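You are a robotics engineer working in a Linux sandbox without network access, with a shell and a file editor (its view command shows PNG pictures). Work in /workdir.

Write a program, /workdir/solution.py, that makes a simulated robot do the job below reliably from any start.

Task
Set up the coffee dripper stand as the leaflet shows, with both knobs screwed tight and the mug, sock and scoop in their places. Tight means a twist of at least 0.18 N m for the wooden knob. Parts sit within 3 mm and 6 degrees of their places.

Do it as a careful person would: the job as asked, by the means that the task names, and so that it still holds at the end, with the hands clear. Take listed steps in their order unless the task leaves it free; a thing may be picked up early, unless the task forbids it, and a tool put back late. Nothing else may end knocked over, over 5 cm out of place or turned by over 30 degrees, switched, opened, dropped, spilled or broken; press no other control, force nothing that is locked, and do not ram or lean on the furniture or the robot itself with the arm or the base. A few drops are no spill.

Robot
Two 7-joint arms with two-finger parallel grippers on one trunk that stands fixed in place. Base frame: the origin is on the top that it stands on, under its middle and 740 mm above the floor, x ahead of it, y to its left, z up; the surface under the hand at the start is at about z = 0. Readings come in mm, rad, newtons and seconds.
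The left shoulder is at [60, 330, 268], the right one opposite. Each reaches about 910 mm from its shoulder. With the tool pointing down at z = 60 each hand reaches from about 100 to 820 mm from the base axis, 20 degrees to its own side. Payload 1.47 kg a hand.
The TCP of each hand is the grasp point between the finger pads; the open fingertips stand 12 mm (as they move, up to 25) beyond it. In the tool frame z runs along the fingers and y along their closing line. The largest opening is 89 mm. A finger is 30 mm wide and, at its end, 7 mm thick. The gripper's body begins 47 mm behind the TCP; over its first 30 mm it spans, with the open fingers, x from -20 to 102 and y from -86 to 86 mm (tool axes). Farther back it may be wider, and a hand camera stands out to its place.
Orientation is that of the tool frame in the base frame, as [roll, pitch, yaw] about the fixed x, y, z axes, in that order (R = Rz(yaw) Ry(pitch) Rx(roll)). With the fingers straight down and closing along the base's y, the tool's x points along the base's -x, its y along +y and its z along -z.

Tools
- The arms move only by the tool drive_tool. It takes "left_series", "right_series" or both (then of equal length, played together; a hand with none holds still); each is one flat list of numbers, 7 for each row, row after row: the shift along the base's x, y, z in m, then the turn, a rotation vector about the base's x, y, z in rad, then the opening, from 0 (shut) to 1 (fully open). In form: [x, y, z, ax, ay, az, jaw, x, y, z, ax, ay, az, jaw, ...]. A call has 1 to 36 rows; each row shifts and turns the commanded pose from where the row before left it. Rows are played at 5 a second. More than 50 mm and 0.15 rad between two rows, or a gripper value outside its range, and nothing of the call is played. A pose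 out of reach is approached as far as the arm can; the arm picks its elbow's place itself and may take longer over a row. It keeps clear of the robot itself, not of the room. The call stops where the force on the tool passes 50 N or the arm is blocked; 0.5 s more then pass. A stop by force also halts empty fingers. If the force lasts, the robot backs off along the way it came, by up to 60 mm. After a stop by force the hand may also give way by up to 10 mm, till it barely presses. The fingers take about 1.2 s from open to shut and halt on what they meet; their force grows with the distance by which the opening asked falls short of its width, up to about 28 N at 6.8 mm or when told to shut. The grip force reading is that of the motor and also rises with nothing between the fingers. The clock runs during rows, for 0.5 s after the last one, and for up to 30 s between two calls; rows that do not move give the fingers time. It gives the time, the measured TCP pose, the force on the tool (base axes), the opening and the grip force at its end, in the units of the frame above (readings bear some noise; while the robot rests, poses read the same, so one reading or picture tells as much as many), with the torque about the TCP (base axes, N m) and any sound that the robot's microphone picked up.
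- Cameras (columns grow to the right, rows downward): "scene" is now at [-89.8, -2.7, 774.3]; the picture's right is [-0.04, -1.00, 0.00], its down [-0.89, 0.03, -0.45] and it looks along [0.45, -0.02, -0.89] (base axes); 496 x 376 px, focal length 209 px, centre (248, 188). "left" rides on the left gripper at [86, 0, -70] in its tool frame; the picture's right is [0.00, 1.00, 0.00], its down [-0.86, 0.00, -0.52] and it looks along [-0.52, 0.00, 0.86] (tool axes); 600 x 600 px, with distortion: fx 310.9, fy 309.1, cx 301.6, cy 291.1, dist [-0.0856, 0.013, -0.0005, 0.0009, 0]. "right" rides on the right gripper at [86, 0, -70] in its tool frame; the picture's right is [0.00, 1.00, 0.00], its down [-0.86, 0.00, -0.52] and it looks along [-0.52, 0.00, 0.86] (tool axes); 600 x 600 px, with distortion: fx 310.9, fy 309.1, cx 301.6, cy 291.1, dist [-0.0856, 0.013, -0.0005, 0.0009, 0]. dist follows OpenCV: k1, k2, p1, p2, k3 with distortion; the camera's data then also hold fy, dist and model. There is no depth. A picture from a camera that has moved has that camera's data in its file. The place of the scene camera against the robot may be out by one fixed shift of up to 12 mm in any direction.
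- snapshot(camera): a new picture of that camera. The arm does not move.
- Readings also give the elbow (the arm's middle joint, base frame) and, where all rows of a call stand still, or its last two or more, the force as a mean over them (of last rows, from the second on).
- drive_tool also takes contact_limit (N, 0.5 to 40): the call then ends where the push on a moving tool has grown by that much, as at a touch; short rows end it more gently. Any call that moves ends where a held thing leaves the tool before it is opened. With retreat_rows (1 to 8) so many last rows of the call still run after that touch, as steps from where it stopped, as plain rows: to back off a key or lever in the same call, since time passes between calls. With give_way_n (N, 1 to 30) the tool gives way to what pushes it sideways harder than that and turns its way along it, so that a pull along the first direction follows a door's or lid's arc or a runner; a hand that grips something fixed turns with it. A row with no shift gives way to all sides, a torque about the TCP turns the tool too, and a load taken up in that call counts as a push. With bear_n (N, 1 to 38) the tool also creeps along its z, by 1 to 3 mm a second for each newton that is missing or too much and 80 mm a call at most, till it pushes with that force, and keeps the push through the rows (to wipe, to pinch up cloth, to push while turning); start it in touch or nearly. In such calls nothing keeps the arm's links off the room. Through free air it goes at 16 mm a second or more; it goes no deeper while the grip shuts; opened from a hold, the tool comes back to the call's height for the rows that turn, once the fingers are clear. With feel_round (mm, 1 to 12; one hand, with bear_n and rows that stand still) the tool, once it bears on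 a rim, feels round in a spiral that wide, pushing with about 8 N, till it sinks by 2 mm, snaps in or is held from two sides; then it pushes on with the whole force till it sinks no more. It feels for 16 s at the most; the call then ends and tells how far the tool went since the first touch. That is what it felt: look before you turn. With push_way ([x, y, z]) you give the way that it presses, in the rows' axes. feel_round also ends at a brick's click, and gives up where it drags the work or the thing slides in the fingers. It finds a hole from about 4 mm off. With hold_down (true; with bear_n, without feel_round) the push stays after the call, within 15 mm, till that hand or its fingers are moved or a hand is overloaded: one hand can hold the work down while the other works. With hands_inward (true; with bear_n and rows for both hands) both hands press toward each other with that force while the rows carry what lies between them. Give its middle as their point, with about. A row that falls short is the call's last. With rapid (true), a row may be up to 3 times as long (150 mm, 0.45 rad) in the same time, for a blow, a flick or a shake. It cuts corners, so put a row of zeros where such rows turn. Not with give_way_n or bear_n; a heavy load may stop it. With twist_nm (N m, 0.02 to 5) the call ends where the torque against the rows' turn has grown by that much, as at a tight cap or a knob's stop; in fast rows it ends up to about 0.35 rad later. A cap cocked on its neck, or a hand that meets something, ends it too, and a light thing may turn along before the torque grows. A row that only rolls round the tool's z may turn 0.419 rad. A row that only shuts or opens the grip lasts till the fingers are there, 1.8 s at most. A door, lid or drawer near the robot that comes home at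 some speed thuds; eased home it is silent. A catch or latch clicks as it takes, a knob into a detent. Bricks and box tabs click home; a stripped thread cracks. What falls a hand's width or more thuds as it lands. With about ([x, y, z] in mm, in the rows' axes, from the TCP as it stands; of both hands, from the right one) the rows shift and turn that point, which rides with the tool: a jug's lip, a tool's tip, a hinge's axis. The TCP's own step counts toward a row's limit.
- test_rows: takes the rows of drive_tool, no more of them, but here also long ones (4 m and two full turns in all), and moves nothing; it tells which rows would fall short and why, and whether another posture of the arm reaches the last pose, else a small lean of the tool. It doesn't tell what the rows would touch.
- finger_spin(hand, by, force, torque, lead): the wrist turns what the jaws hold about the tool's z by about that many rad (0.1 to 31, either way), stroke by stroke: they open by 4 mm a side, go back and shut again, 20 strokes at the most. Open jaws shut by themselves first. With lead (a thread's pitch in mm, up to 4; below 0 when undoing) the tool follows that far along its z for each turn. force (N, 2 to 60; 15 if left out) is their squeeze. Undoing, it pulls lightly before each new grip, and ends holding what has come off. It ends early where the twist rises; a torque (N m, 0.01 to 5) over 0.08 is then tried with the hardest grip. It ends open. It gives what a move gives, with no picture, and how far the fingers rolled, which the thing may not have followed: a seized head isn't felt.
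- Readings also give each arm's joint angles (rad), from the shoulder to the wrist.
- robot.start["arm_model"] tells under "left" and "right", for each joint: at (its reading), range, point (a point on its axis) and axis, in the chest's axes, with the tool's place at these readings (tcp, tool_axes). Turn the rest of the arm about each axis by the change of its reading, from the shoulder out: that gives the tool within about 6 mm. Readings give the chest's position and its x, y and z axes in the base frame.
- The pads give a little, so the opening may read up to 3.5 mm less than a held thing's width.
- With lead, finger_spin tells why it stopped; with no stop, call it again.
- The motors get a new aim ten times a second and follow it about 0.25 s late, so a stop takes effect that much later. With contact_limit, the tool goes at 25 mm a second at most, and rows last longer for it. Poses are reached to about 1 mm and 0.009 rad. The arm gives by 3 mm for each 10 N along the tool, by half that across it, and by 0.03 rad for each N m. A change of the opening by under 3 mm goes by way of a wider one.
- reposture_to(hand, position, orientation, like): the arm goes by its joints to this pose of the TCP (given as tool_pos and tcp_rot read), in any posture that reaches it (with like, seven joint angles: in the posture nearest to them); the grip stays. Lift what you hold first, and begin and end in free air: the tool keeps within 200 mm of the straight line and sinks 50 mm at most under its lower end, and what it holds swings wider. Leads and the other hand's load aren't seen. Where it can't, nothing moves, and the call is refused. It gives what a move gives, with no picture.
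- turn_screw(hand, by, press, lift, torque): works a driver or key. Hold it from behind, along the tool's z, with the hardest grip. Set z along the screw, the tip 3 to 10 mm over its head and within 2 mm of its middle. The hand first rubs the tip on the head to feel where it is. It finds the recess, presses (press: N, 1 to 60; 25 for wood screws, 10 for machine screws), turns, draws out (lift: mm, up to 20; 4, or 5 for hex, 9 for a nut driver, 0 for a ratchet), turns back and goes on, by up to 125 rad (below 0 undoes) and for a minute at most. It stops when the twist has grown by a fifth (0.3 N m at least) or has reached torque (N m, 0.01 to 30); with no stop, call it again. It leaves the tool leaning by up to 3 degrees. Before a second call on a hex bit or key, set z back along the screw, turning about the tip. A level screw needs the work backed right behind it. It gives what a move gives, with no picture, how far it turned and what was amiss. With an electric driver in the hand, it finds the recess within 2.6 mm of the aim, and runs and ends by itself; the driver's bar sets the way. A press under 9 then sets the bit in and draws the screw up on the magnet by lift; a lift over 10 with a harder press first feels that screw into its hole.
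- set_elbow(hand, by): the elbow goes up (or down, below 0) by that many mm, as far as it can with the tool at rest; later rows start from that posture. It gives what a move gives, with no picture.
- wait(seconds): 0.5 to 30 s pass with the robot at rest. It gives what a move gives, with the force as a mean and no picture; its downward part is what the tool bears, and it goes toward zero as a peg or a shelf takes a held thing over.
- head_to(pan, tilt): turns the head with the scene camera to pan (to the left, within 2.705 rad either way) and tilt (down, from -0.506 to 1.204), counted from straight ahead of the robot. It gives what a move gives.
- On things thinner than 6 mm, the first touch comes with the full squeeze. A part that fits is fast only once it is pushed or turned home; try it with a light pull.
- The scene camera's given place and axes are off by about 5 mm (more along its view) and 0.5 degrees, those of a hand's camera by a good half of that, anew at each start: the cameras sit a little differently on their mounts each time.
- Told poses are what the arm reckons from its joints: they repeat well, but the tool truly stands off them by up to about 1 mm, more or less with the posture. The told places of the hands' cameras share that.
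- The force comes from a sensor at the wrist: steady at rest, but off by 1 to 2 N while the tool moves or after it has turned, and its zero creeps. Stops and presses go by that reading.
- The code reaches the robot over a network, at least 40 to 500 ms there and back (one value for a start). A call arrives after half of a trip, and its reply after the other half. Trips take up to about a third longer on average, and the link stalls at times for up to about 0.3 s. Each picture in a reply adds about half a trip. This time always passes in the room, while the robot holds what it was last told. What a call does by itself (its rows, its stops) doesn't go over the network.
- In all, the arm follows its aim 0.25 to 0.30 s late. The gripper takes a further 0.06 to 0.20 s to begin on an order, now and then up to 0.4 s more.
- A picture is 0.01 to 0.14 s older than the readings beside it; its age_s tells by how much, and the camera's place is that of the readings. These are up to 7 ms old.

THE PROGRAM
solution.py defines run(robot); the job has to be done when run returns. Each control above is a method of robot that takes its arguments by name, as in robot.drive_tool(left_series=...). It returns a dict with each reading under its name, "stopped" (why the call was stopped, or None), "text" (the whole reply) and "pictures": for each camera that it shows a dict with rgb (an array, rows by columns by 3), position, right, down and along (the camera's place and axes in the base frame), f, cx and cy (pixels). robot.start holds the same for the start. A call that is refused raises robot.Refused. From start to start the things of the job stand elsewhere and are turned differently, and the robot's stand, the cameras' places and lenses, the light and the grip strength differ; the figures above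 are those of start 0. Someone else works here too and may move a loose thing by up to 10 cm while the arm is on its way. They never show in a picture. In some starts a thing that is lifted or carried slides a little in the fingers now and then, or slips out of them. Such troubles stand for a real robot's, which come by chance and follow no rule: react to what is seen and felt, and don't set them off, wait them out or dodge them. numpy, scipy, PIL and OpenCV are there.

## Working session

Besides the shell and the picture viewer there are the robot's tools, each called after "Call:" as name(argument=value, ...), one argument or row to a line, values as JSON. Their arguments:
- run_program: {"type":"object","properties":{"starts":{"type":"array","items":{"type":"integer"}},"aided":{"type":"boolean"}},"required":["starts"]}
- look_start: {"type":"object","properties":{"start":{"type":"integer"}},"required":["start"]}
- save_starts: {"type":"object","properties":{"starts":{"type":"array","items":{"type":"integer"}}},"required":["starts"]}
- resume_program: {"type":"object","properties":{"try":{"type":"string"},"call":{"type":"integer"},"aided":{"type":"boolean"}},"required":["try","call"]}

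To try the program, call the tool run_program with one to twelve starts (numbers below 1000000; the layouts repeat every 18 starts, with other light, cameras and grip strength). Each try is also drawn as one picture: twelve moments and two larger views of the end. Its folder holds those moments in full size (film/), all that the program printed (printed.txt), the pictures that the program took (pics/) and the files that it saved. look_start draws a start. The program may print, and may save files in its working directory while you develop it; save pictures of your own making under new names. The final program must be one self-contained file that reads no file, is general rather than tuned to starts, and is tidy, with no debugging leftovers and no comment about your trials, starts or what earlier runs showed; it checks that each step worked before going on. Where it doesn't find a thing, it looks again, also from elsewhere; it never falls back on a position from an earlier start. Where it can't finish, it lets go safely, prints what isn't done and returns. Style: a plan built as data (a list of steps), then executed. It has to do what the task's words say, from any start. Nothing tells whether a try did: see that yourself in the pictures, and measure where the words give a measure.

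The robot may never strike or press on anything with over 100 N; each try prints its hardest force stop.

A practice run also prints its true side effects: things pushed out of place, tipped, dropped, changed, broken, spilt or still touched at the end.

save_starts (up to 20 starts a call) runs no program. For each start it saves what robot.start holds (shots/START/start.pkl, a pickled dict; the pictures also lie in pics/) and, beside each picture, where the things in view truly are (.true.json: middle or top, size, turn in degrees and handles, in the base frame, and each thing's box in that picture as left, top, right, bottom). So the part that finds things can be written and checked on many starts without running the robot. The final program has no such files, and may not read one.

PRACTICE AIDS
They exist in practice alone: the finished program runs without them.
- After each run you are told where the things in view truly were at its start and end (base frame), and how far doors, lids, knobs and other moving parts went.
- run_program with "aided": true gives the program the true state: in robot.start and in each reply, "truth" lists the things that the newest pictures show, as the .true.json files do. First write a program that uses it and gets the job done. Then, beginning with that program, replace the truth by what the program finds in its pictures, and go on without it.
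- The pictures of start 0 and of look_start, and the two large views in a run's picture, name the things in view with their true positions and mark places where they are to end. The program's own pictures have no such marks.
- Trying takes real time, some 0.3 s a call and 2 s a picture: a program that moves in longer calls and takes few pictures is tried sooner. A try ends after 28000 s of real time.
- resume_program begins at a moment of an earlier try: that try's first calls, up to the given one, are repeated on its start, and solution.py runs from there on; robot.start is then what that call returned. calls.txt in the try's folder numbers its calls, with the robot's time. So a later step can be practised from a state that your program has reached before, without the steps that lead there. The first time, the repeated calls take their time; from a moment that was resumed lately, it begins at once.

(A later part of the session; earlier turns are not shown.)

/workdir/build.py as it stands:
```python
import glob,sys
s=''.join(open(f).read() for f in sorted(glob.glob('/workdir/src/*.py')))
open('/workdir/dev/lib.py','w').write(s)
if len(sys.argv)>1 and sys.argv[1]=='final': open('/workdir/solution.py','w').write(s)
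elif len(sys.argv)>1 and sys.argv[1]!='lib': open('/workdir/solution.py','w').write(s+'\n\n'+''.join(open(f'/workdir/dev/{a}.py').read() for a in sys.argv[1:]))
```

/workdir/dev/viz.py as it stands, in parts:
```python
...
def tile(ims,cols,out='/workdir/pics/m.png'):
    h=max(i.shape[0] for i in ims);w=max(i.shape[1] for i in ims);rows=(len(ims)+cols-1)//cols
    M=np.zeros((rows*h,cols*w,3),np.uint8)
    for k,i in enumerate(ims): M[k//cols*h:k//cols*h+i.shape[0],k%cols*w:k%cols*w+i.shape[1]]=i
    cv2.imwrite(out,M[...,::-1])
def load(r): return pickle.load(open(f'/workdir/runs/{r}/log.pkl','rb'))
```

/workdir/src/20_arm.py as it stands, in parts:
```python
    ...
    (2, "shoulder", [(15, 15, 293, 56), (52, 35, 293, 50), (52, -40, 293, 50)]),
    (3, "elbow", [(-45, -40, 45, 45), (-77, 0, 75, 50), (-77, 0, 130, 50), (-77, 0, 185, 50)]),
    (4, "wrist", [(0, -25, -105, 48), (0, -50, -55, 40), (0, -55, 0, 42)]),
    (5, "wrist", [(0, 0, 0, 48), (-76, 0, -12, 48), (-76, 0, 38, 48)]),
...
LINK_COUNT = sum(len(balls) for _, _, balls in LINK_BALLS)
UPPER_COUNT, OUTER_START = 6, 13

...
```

View /workdir/pics/m.png

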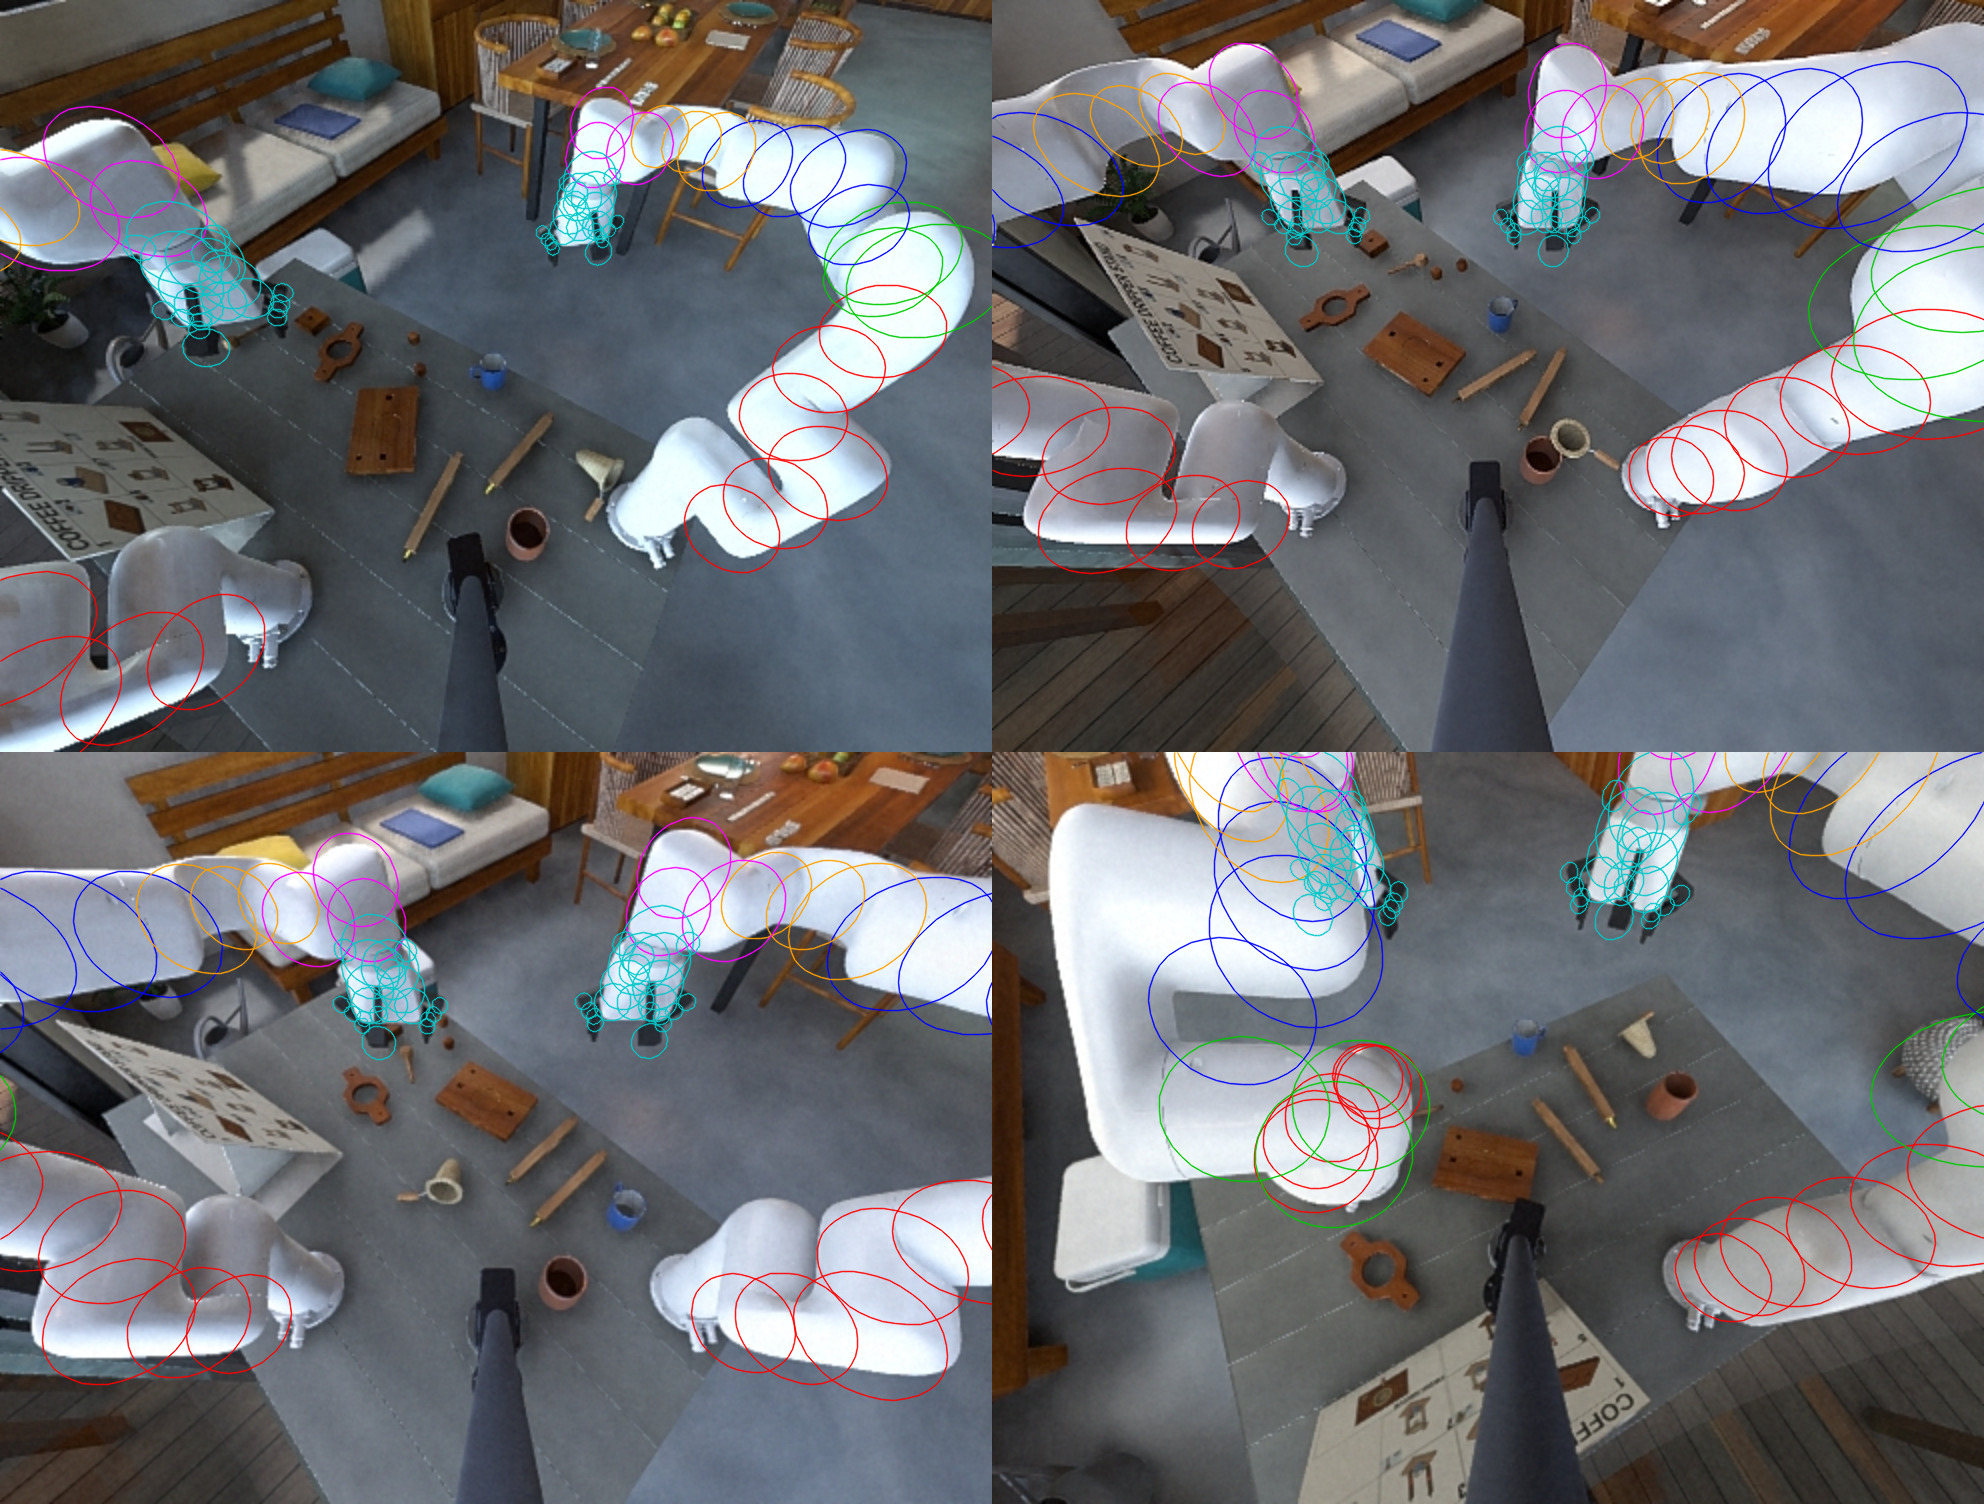

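```bash
cd /workdir; python3 - <<'E'
s=open('src/20_arm.py').read()
s=s.replace("""    (3, "elbow", [(-45, -40, 45, 45), (-77, 0, 75, 50), (-77, 0, 130, 50), (-77, 0, 185, 50)]),
    (4, "wrist", [(0, -25, -105, 48), (0, -50, -55, 40), (0, -55, 0, 42)]),""","""    (3, "elbow", [(0, -70, 0, 50), (-38, -72, 35, 46), (-77, -68, 68, 50), (-77, 0, 68, 52), (-77, 0, 130, 50),
                  (-77, 0, 185, 50)]),
    (4, "wrist", [(0, -20, -115, 50), (0, -55, -65, 42), (0, -58, 0, 46)]),""")
s=s.replace("UPPER_COUNT, OUTER_START = 6, 13","UPPER_COUNT, OUTER_START = 6, 15")
open('src/20_arm.py','w').write(s)
E
python3 build.py; python3 dev/ovl.py 17 14 12 15
```

```text
(no output)
```

View /workdir/pics/m.png

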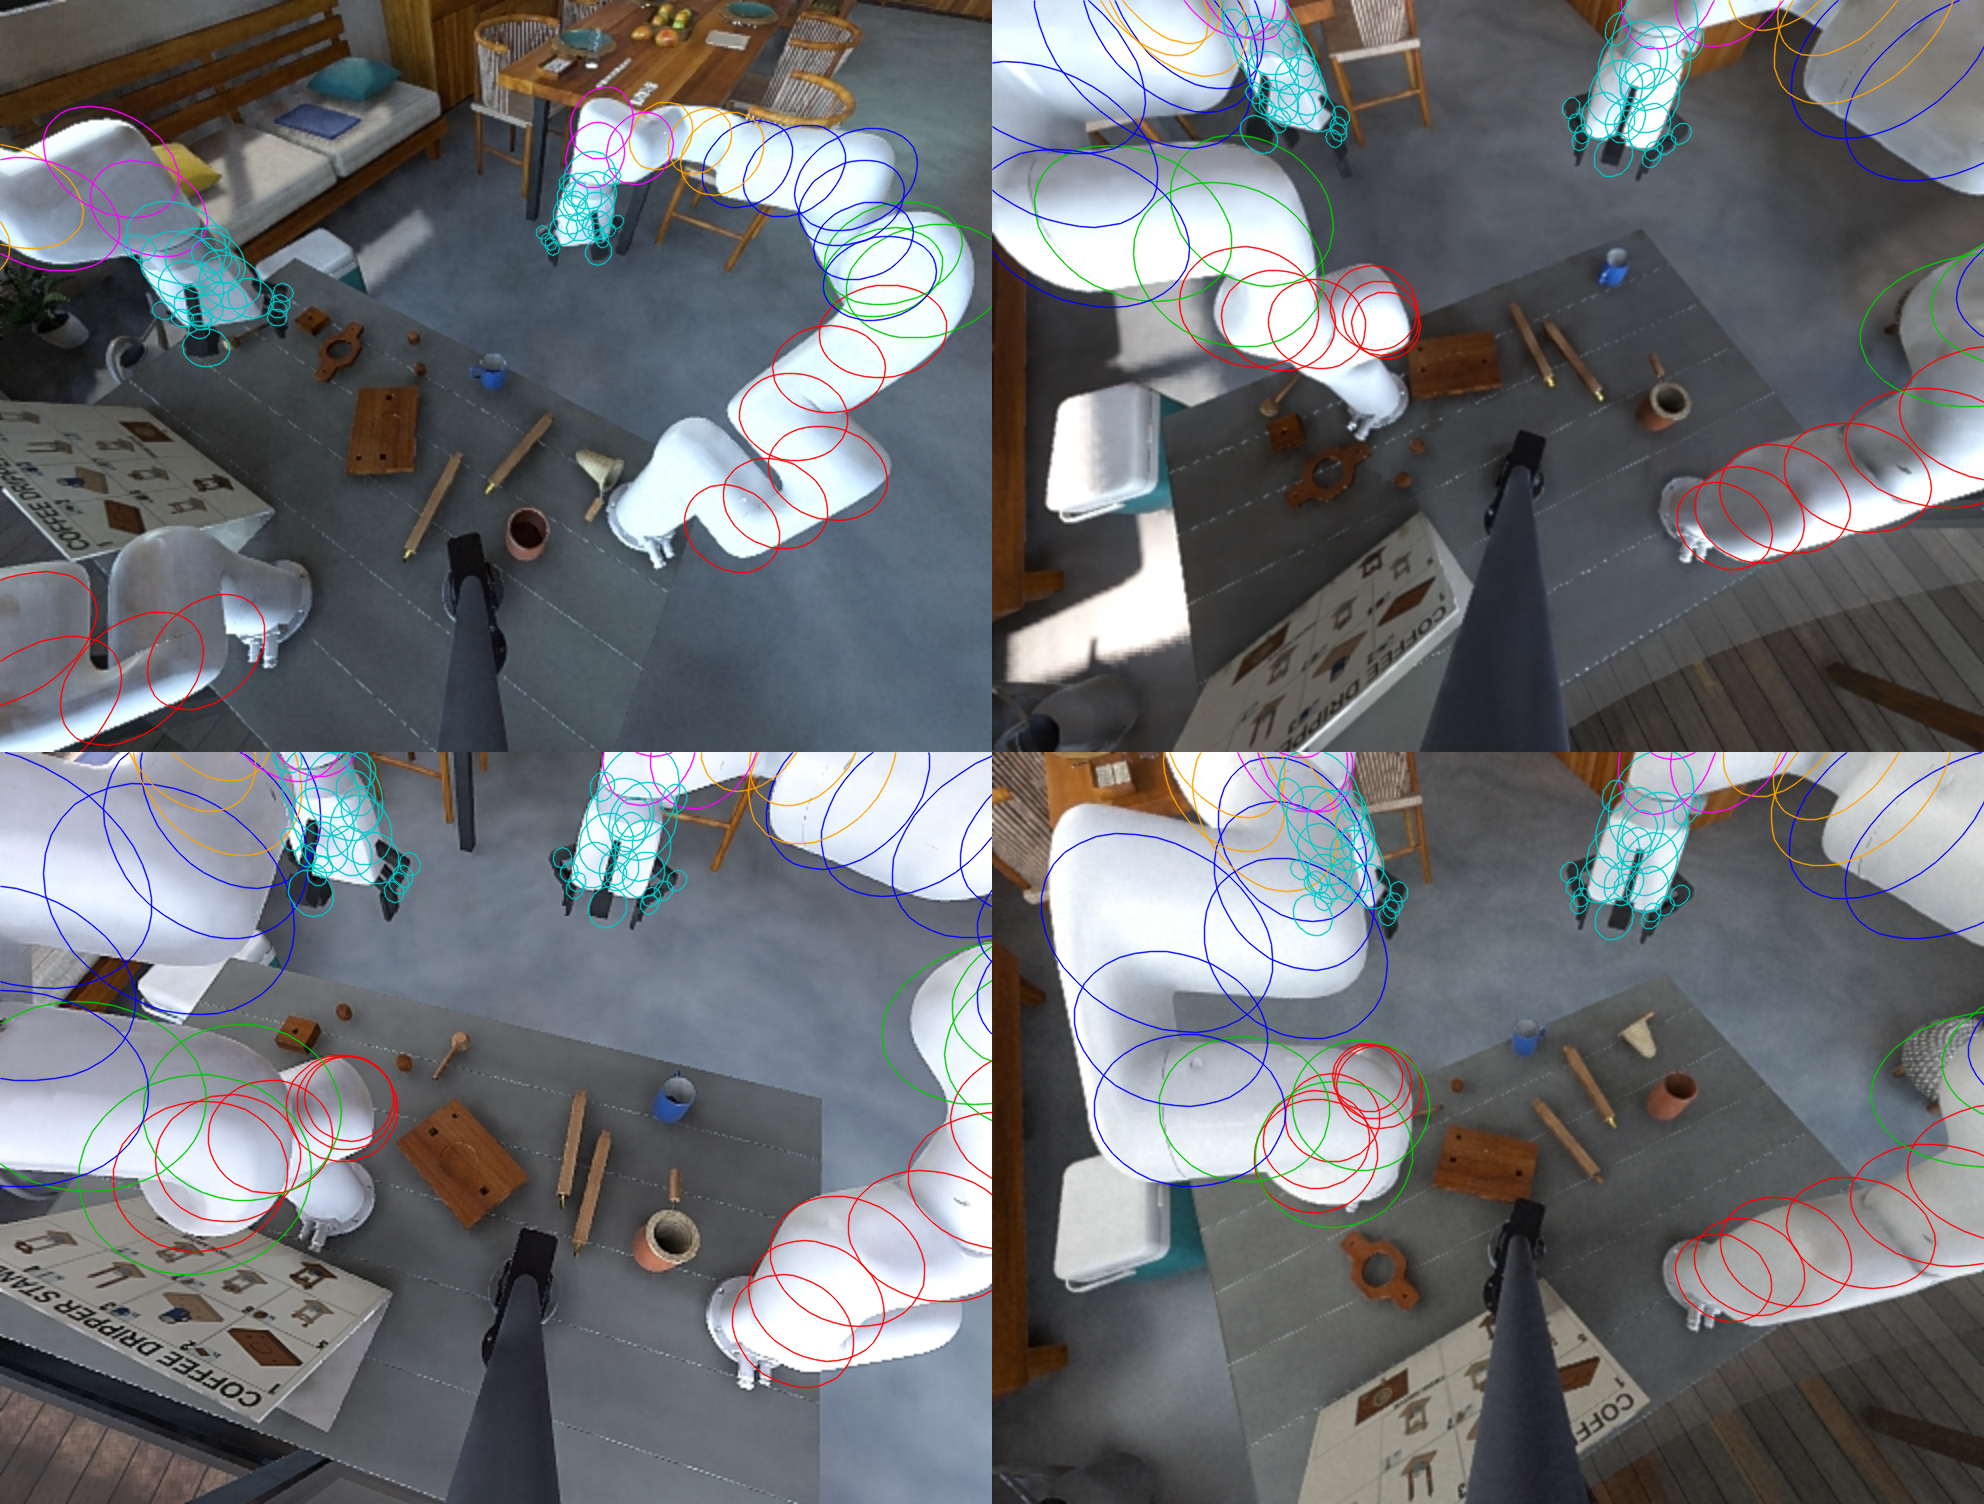

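```bash
cd /workdir; sed -i 's/(-77, -68, 68, 50)/(-77, -70, 75, 52)/' src/20_arm.py; cut -c1-220 runs/008_start11/calls.txt | head -70; cut -c1-250 runs/008_start11/printed.txt | head -60
```

```text
1 3.8 s reposture_to
2 8.1 s reposture_to
3 9.6 s reposture_to
4 11.3 s drive_tool
5 13.8 s drive_tool
6 14.1 s snapshot
7 16.0 s drive_tool
8 19.4 s reposture_to
9 21.2 s drive_tool
10 21.4 s snapshot
11 24.1 s drive_tool
12 25.8 s drive_tool
13 27.6 s drive_tool
14 28.0 s snapshot
15 29.8 s reposture_to
16 30.9 s reposture_to
17 33.4 s drive_tool
18 34.9 s reposture_to
19 36.4 s drive_tool
20 38.2 s drive_tool
21 38.5 s snapshot
22 40.5 s drive_tool
23 40.8 s snapshot
24 42.4 s reposture_to
25 45.7 s reposture_to
26 47.7 s reposture_to
27 48.7 s drive_tool
28 48.9 s snapshot
29 49.3 s snapshot
30 50.8 s drive_tool
31 52.3 s drive_tool
32 53.7 s drive_tool
33 54.7 s drive_tool
34 55.9 s drive_tool
35 56.9 s drive_tool
36 58.1 s drive_tool
37 60.9 s drive_tool
38 63.7 s drive_tool
39 81.1 s drive_tool
40 81.4 s snapshot
41 83.5 s drive_tool
42 85.0 s drive_tool
43 86.9 s drive_tool
44 87.2 s snapshot
45 91.5 s reposture_to
46 92.9 s drive_tool
47 94.7 s reposture_to
48 96.1 s drive_tool
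49 97.9 s drive_tool
50 98.2 s snapshot
51 100.4 s drive_tool
52 100.7 s snapshot
53 102.5 s reposture_to
54 106.7 s reposture_to
55 111.7 s reposture_to
56 112.9 s drive_tool
57 113.2 s snapshot
58 113.5 s snapshot
59 115.1 s drive_tool
60 116.5 s drive_tool
61 117.9 s drive_tool
62 118.9 s drive_tool
63 120.1 s drive_tool
64 121.1 s drive_tool
65 122.3 s drive_tool
66 124.8 s drive_tool
67 127.6 s drive_tool
68 134.7 s drive_tool
69 135.0 s snapshot
70 137.5 s drive_tool
 36.4 [320.2, -76.7, 31.3] [-0.8, 0.4, 1.1] [0.01, -0.03, 0.02] 40.0 0.0 []
post 38.2 [320.2, -76.7, 31.4] [-0.5, 0.5, 0.9] [0.0, -0.02, 0.01] 20.0 27.9 []
snap 0 post held
 40.5 [319.3, -76.2, 131.8] [-0.6, 0.4, 0.5] [0.02, 0.01, 0.01] 20.0 27.9 []
snap 1 lift
target [495.88   86.171   7.   ]
 48.7 [483.9, 68.3, 160.6] [1.1, -2.3, -3.9] [0.53, -0.13, 0.29] 20.0 28.1 []
snap 2 post over
   TRUTH {'name': 'dripper post', 'centre': [497.0, 88.0, 138.0], 'size': [20.0, 20.0, 222.0], 'yaw': -34.0, 'tilt': 1, 'foot_top_z': [27.0, 249.0]}
   TRUTH {'name': 'dripper post', 'centre': [252.0, -141.0, 10.0], 'size': [20.0, 20.0, 222.0], 'yaw': 45.0, 'tilt': 90, 'foot_top_z': [0.0, 20.0]}
err [-0.038 -0.212  0.806] [-0.001  0.     0.001] [495.818  85.848  27.789]
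err [-0.038 -0.212  0.806] [-0.001  0.     0.001] [495.818  85.848  27.789]
err [-0.038 -0.212  0.806] [-0.001  0.     0.001] [495.818  85.848  27.789]
 54.7 [483.9, 68.6, 159.4] [1.3, -2.1, -3.8] [0.52, -0.1, 0.29] 20.0 27.5 []
err2 [-0.038  0.188 -0.394] [-0.001  0.     0.001] [495.818  86.248  26.589]
 56.9 [483.8, 68.4, 160.2] [1.3, -2.2, -4.0] [0.55, -0.11, 0.31] 20.0 27.8 []
err2 [-0.138 -0.112  0.206] [-0.001  0.     0.001] [495.718  85.948  27.189]
down 60.9 [483.8, 68.8, 155.8] [-0.2, -0.1, 0.4] [0.03, 0.0, -0.03] 20.0 27.9 ["stopped in row 9 (right hand): the force on the tool changed by as much as was asked; the commanded pose now lies on the row's line, as far along as the tool got"]
rest 15.806158086626624
still 63.7 [483.8, 68.8, 155.8] [-0.2, -0.1, 0.4] [0.02, 0.0, -0.03] 20.0 28.5 []
feel 81.1 [483.8, 73.8, 154.6] [0.2, -3.2, 7.0] [-0.27, -0.11, -0.04] 20.0 28.4 ['the right tool went since the first touch: [-0.3, 4.9, -1.0]']
rest [-0.138  5.388 14.606]
   TRUTH {'name': 'dripper base', 'centre': [462.0, 27.0, 11.0], 'size': [190.0, 130.0, 22.0], 'yaw': 56.0, 'tilt': 0, 'foot_top_z': [0.0, 22.0]}
   TRUTH {'name': 'dripper post', 'centre': [496.0, 92.0, 133.0], 'size': [20.0, 20.0, 222.0], 'yaw': -34.0, 'tilt': 1, 'foot_top_z': [22.0, 244.0]}
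   TRUTH {'name': 'dripper post', 'centre': [252.0, -141.0, 10.0], 'size': [20.0, 20.0, 222.0], 'yaw': 45.0, 'tilt': 90, 'foot_top_z': [0.0, 20.0]}
 83.5 [483.9, 73.8, 154.6] [0.0, 0.0, -0.2] [0.02, -0.03, -0.01] 44.0 0.0 []
 85.0 [453.5, 33.8, 183.2] [-0.1, -0.3, -0.2] [0.05, -0.02, 0.0] 44.0 0.1 []
 86.9 [453.5, 34.2, 283.1] [-0.3, 0.0, 0.0] [0.02, -0.02, -0.05] 44.0 0.0 []
   TRUTH {'name': 'dripper base', 'centre': [462.0, 27.0, 11.0], 'size': [190.0, 130.0, 22.0], 'yaw': 56.0, 'tilt': 0, 'foot_top_z': [0.0, 22.0]}
   TRUTH {'name': 'dripper post', 'centre': [479.0, 57.0, 123.0], 'size': [20.0, 20.0, 222.0], 'yaw': -34.0, 'tilt': 19, 'foot_top_z': [15.0, 232.0]}
   TRUTH {'name': 'dripper post', 'centre': [252.0, -141.0, 10.0], 'size': [20.0, 20.0, 222.0], 'yaw': 45.0, 'tilt': 90, 'foot_top_z': [0.0, 20.0]}
 96.1 [250.2, -139.0, 28.8] [-1.5, 0.9, 1.8] [-0.1, -0.18, 0.0] 40.0 0.0 []
post 97.9 [250.4, -139.8, 28.8] [-1.2, 0.9, 2.2] [-0.05, -0.11, -0.01] 20.0 27.4 []
snap 3 post held
 100.4 [250.4, -138.6, 128.9] [-1.3, 1.1, 1.3] [-0.14, -0.15, -0.01] 20.0 27.9 []
snap 4 lift
target [419.83  -26.579   7.   ]
 112.9 [408.5, -41.1, 139.4] [-1.7, 2.0, 2.3] [-0.38, 0.2, -0.36] 20.0 28.0 []
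snap 5 post over
   TRUTH {'name': 'dripper post', 'centre': [479.0, 57.0, 123.0], 'size': [20.0, 20.0, 222.0], 'yaw': -34.0, 'tilt': 19, 'foot_top_z': [15.0, 232.0]}
   TRUTH {'name': 'dripper post', 'centre': [420.0, -24.0, 137.0], 'size': [20.0, 20.0, 222.0], 'yaw': -34.0, 'tilt': 1, 'foot_top_z': [26.0, 248.0]}
err [-0.682  0.806 -0.28 ] [ 0.005  0.006 -0.002] [418.546 -25.177  26.747]
err [-0.682  0.806 -0.28 ] [ 0.005  0.006 -0.002] [418.546 -25.177  26.747]
err [-0.682  0.806 -0.28 ] [ 0.005  0.005 -0.003] [418.577 -25.198  26.747]
 118.9 [408.6, -42.5, 140.6] [-1.6, 1.7, 2.3] [-0.38, 0.21, -0.32] 20.0 28.0 []
err2 [-0.582 -0.294  0.42 ] [-0.005 -0.002  0.007] [419.372 -27.326  27.371]
 121.1 [409.4, -42.0, 140.1] [-1.9, 1.9, 2.2] [-0.37, 0.19, -0.38] 20.0 27.9 []
err2 [ 0.418 -0.194 -0.08 ] [ 0.004 -0.002 -0.002] [420.491 -26.364  27.   ]
down 124.8 [409.2, -42.1, 135.0] [0.2, -0.1, 0.5] [0.01, -0.02, 0.02] 20.0 28.4 ["stopped in row 9 (right hand): the force on the tool changed by as much as was asked; the commanded pose now lies on the row's line, as far along as the tool got"]
rest 15.020101012677685
still 127.6 [409.2, -42.1, 135.0] [0.2, 0.0, 0.3] [0.03, -0.02, 0.02] 20.0 27.9 []
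feel 134.7 [409.3, -45.1, 118.7] [0.1, 0.0, 0.6] [0.03, -0.02, 0.04] 20.0 28.5 ['the right tool went since the first touch: [0.2, -2.8, -16.2]', 'stopped in row 10 (right hand): it sank and bears again, or is held from two sides; the commanded pose i
rest [ 0.218 -3.094 -1.28 ]
   TRUTH {'name': 'dripper base', 'centre': [462.0, 27.0, 11.0], 'size': [190.0, 130.0, 22.0], 'yaw': 56.0, 'tilt': 0, 'foot_top_z': [0.0, 22.0]}
   TRUTH {'name': 'dripper post', 'centre': [478.0, 56.0, 123.0], 'size': [20.0, 20.0, 222.0], 'yaw': -34.0, 'tilt': 19, 'foot_top_z': [15.0, 231.0]}
   TRUTH {'name': 'dripper post', 'centre': [421.0, -28.0, 118.0], 'size': [20.0, 20.0, 222.0], 'yaw': -34.0, 'tilt': 0, 'foot_top_z': [7.0, 229.0]}
pull 137.5 [409.1, -45.0, 126.9] [0.1, 0.0, -0.5] [-0.02, 0.02, 0.01] 20.0 27.5 []
   TRUTH {'name': 'dripper base', 'centre': [462.0, 27.0, 11.0], 'size': [190.0, 130.0, 22.0], 'yaw': 56.0, 'tilt': 0, 'foot_top_z': [0.0, 22.0]}
   TRUTH {'name': 'dripper post', 'centre': [478.0, 56.0, 123.0], 'size': [20.0, 20.0, 222.0], 'yaw': -34.0, 'tilt': 19, 'foot_top_z': [15.0, 231.0]}
   TRUTH {'name': 'dripper post', 'centre': [421.0, -28.0, 126.0], 'size': [20.0, 20.0, 222.0], 'yaw': -34.0, 'tilt': 1, 'foot_top_z': [15.0, 237.0]}
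```

```bash
cd /workdir; cat > /tmp/a.py <<'E'
import sys; sys.path.insert(0,'/workdir/dev')
from viz import *
for r in ['003_start0','005_start18','006_start18','007_start11','008_start11']:
    L=load(r)
    print(r,len(L),[ (i,l.get('tag'),l.get('cam')) if 'tag' in l else list(l.get('pictures',{}).keys()) for i,l in enumerate(L)] if isinstance(L,list) else L.keys())
L=load('006_start18')
tile([l['pic']['rgb'] for l in L[:12]],4)
E
python3 /tmp/a.py
```

```text
003_start0 25 [['left'], ['left'], ['left'], ['left'], ['left'], ['left'], ['left'], ['left'], ['left'], ['left'], ['left'], ['left'], ['left'], ['left'], ['left'], ['left'], ['left'], ['left'], ['left'], ['right'], ['right'], ['right'], ['right'], ['right'], ['right']]
005_start18 28 [(0, 'room', 'scene'), (1, 'room', 'scene'), (2, 'room', 'scene'), (3, 'room', 'scene'), (4, 'room', 'scene'), (5, 'hand', 'left'), (6, 'hand', 'left'), (7, 'hand', 'left'), (8, 'hand', 'left'), (9, 'hand', 'left'), (10, 'hand', 'left'), (11, 'own', 'right'), (12, 'hand', 'left'), (13, 'own', 'right'), (14, 'hand', 'left'), (15, 'own', 'right'), (16, 'hand', 'left'), (17, '', 'left'), (18, 'leaf', 'left'), (19, 'leaf', 'left'), (20, 'leaf', 'left'), (21, 'leaf', 'left'), (22, 'leaf', 'left'), (23, 'leaf', 'left'), (24, 'leaf', 'left'), (25, 'leaf', 'left'), (26, 'leaf', 'left'), (27, '', 'left')]
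006_start18 15 [(0, 'arm', 'left'), (1, 'arm', 'left'), (2, 'pole', 'left'), (3, 'pole', 'left'), (4, 'mug', 'right'), (5, 'mug', 'right'), (6, 'mug', 'right'), (7, 'knob', 'right'), (8, 'knob', 'right'), (9, 'sock', 'right'), (10, 'sock', 'right'), (11, 'sock', 'right'), (12, 'sock', 'right'), (13, 'sock', 'right'), (14, 'pole', 'right')]
007_start11 6 [(0, 'mug held', 'right'), (1, 'mug over', 'right'), (2, 'post held', 'right'), (3, 'post over', 'right'), (4, 'post held', 'right'), (5, 'post over', 'right')]
008_start11 6 [(0, 'post held', 'right'), (1, 'lift', 'right'), (2, 'post over', 'right'), (3, 'post held', 'right'), (4, 'lift', 'right'), (5, 'post over', 'right')]
```

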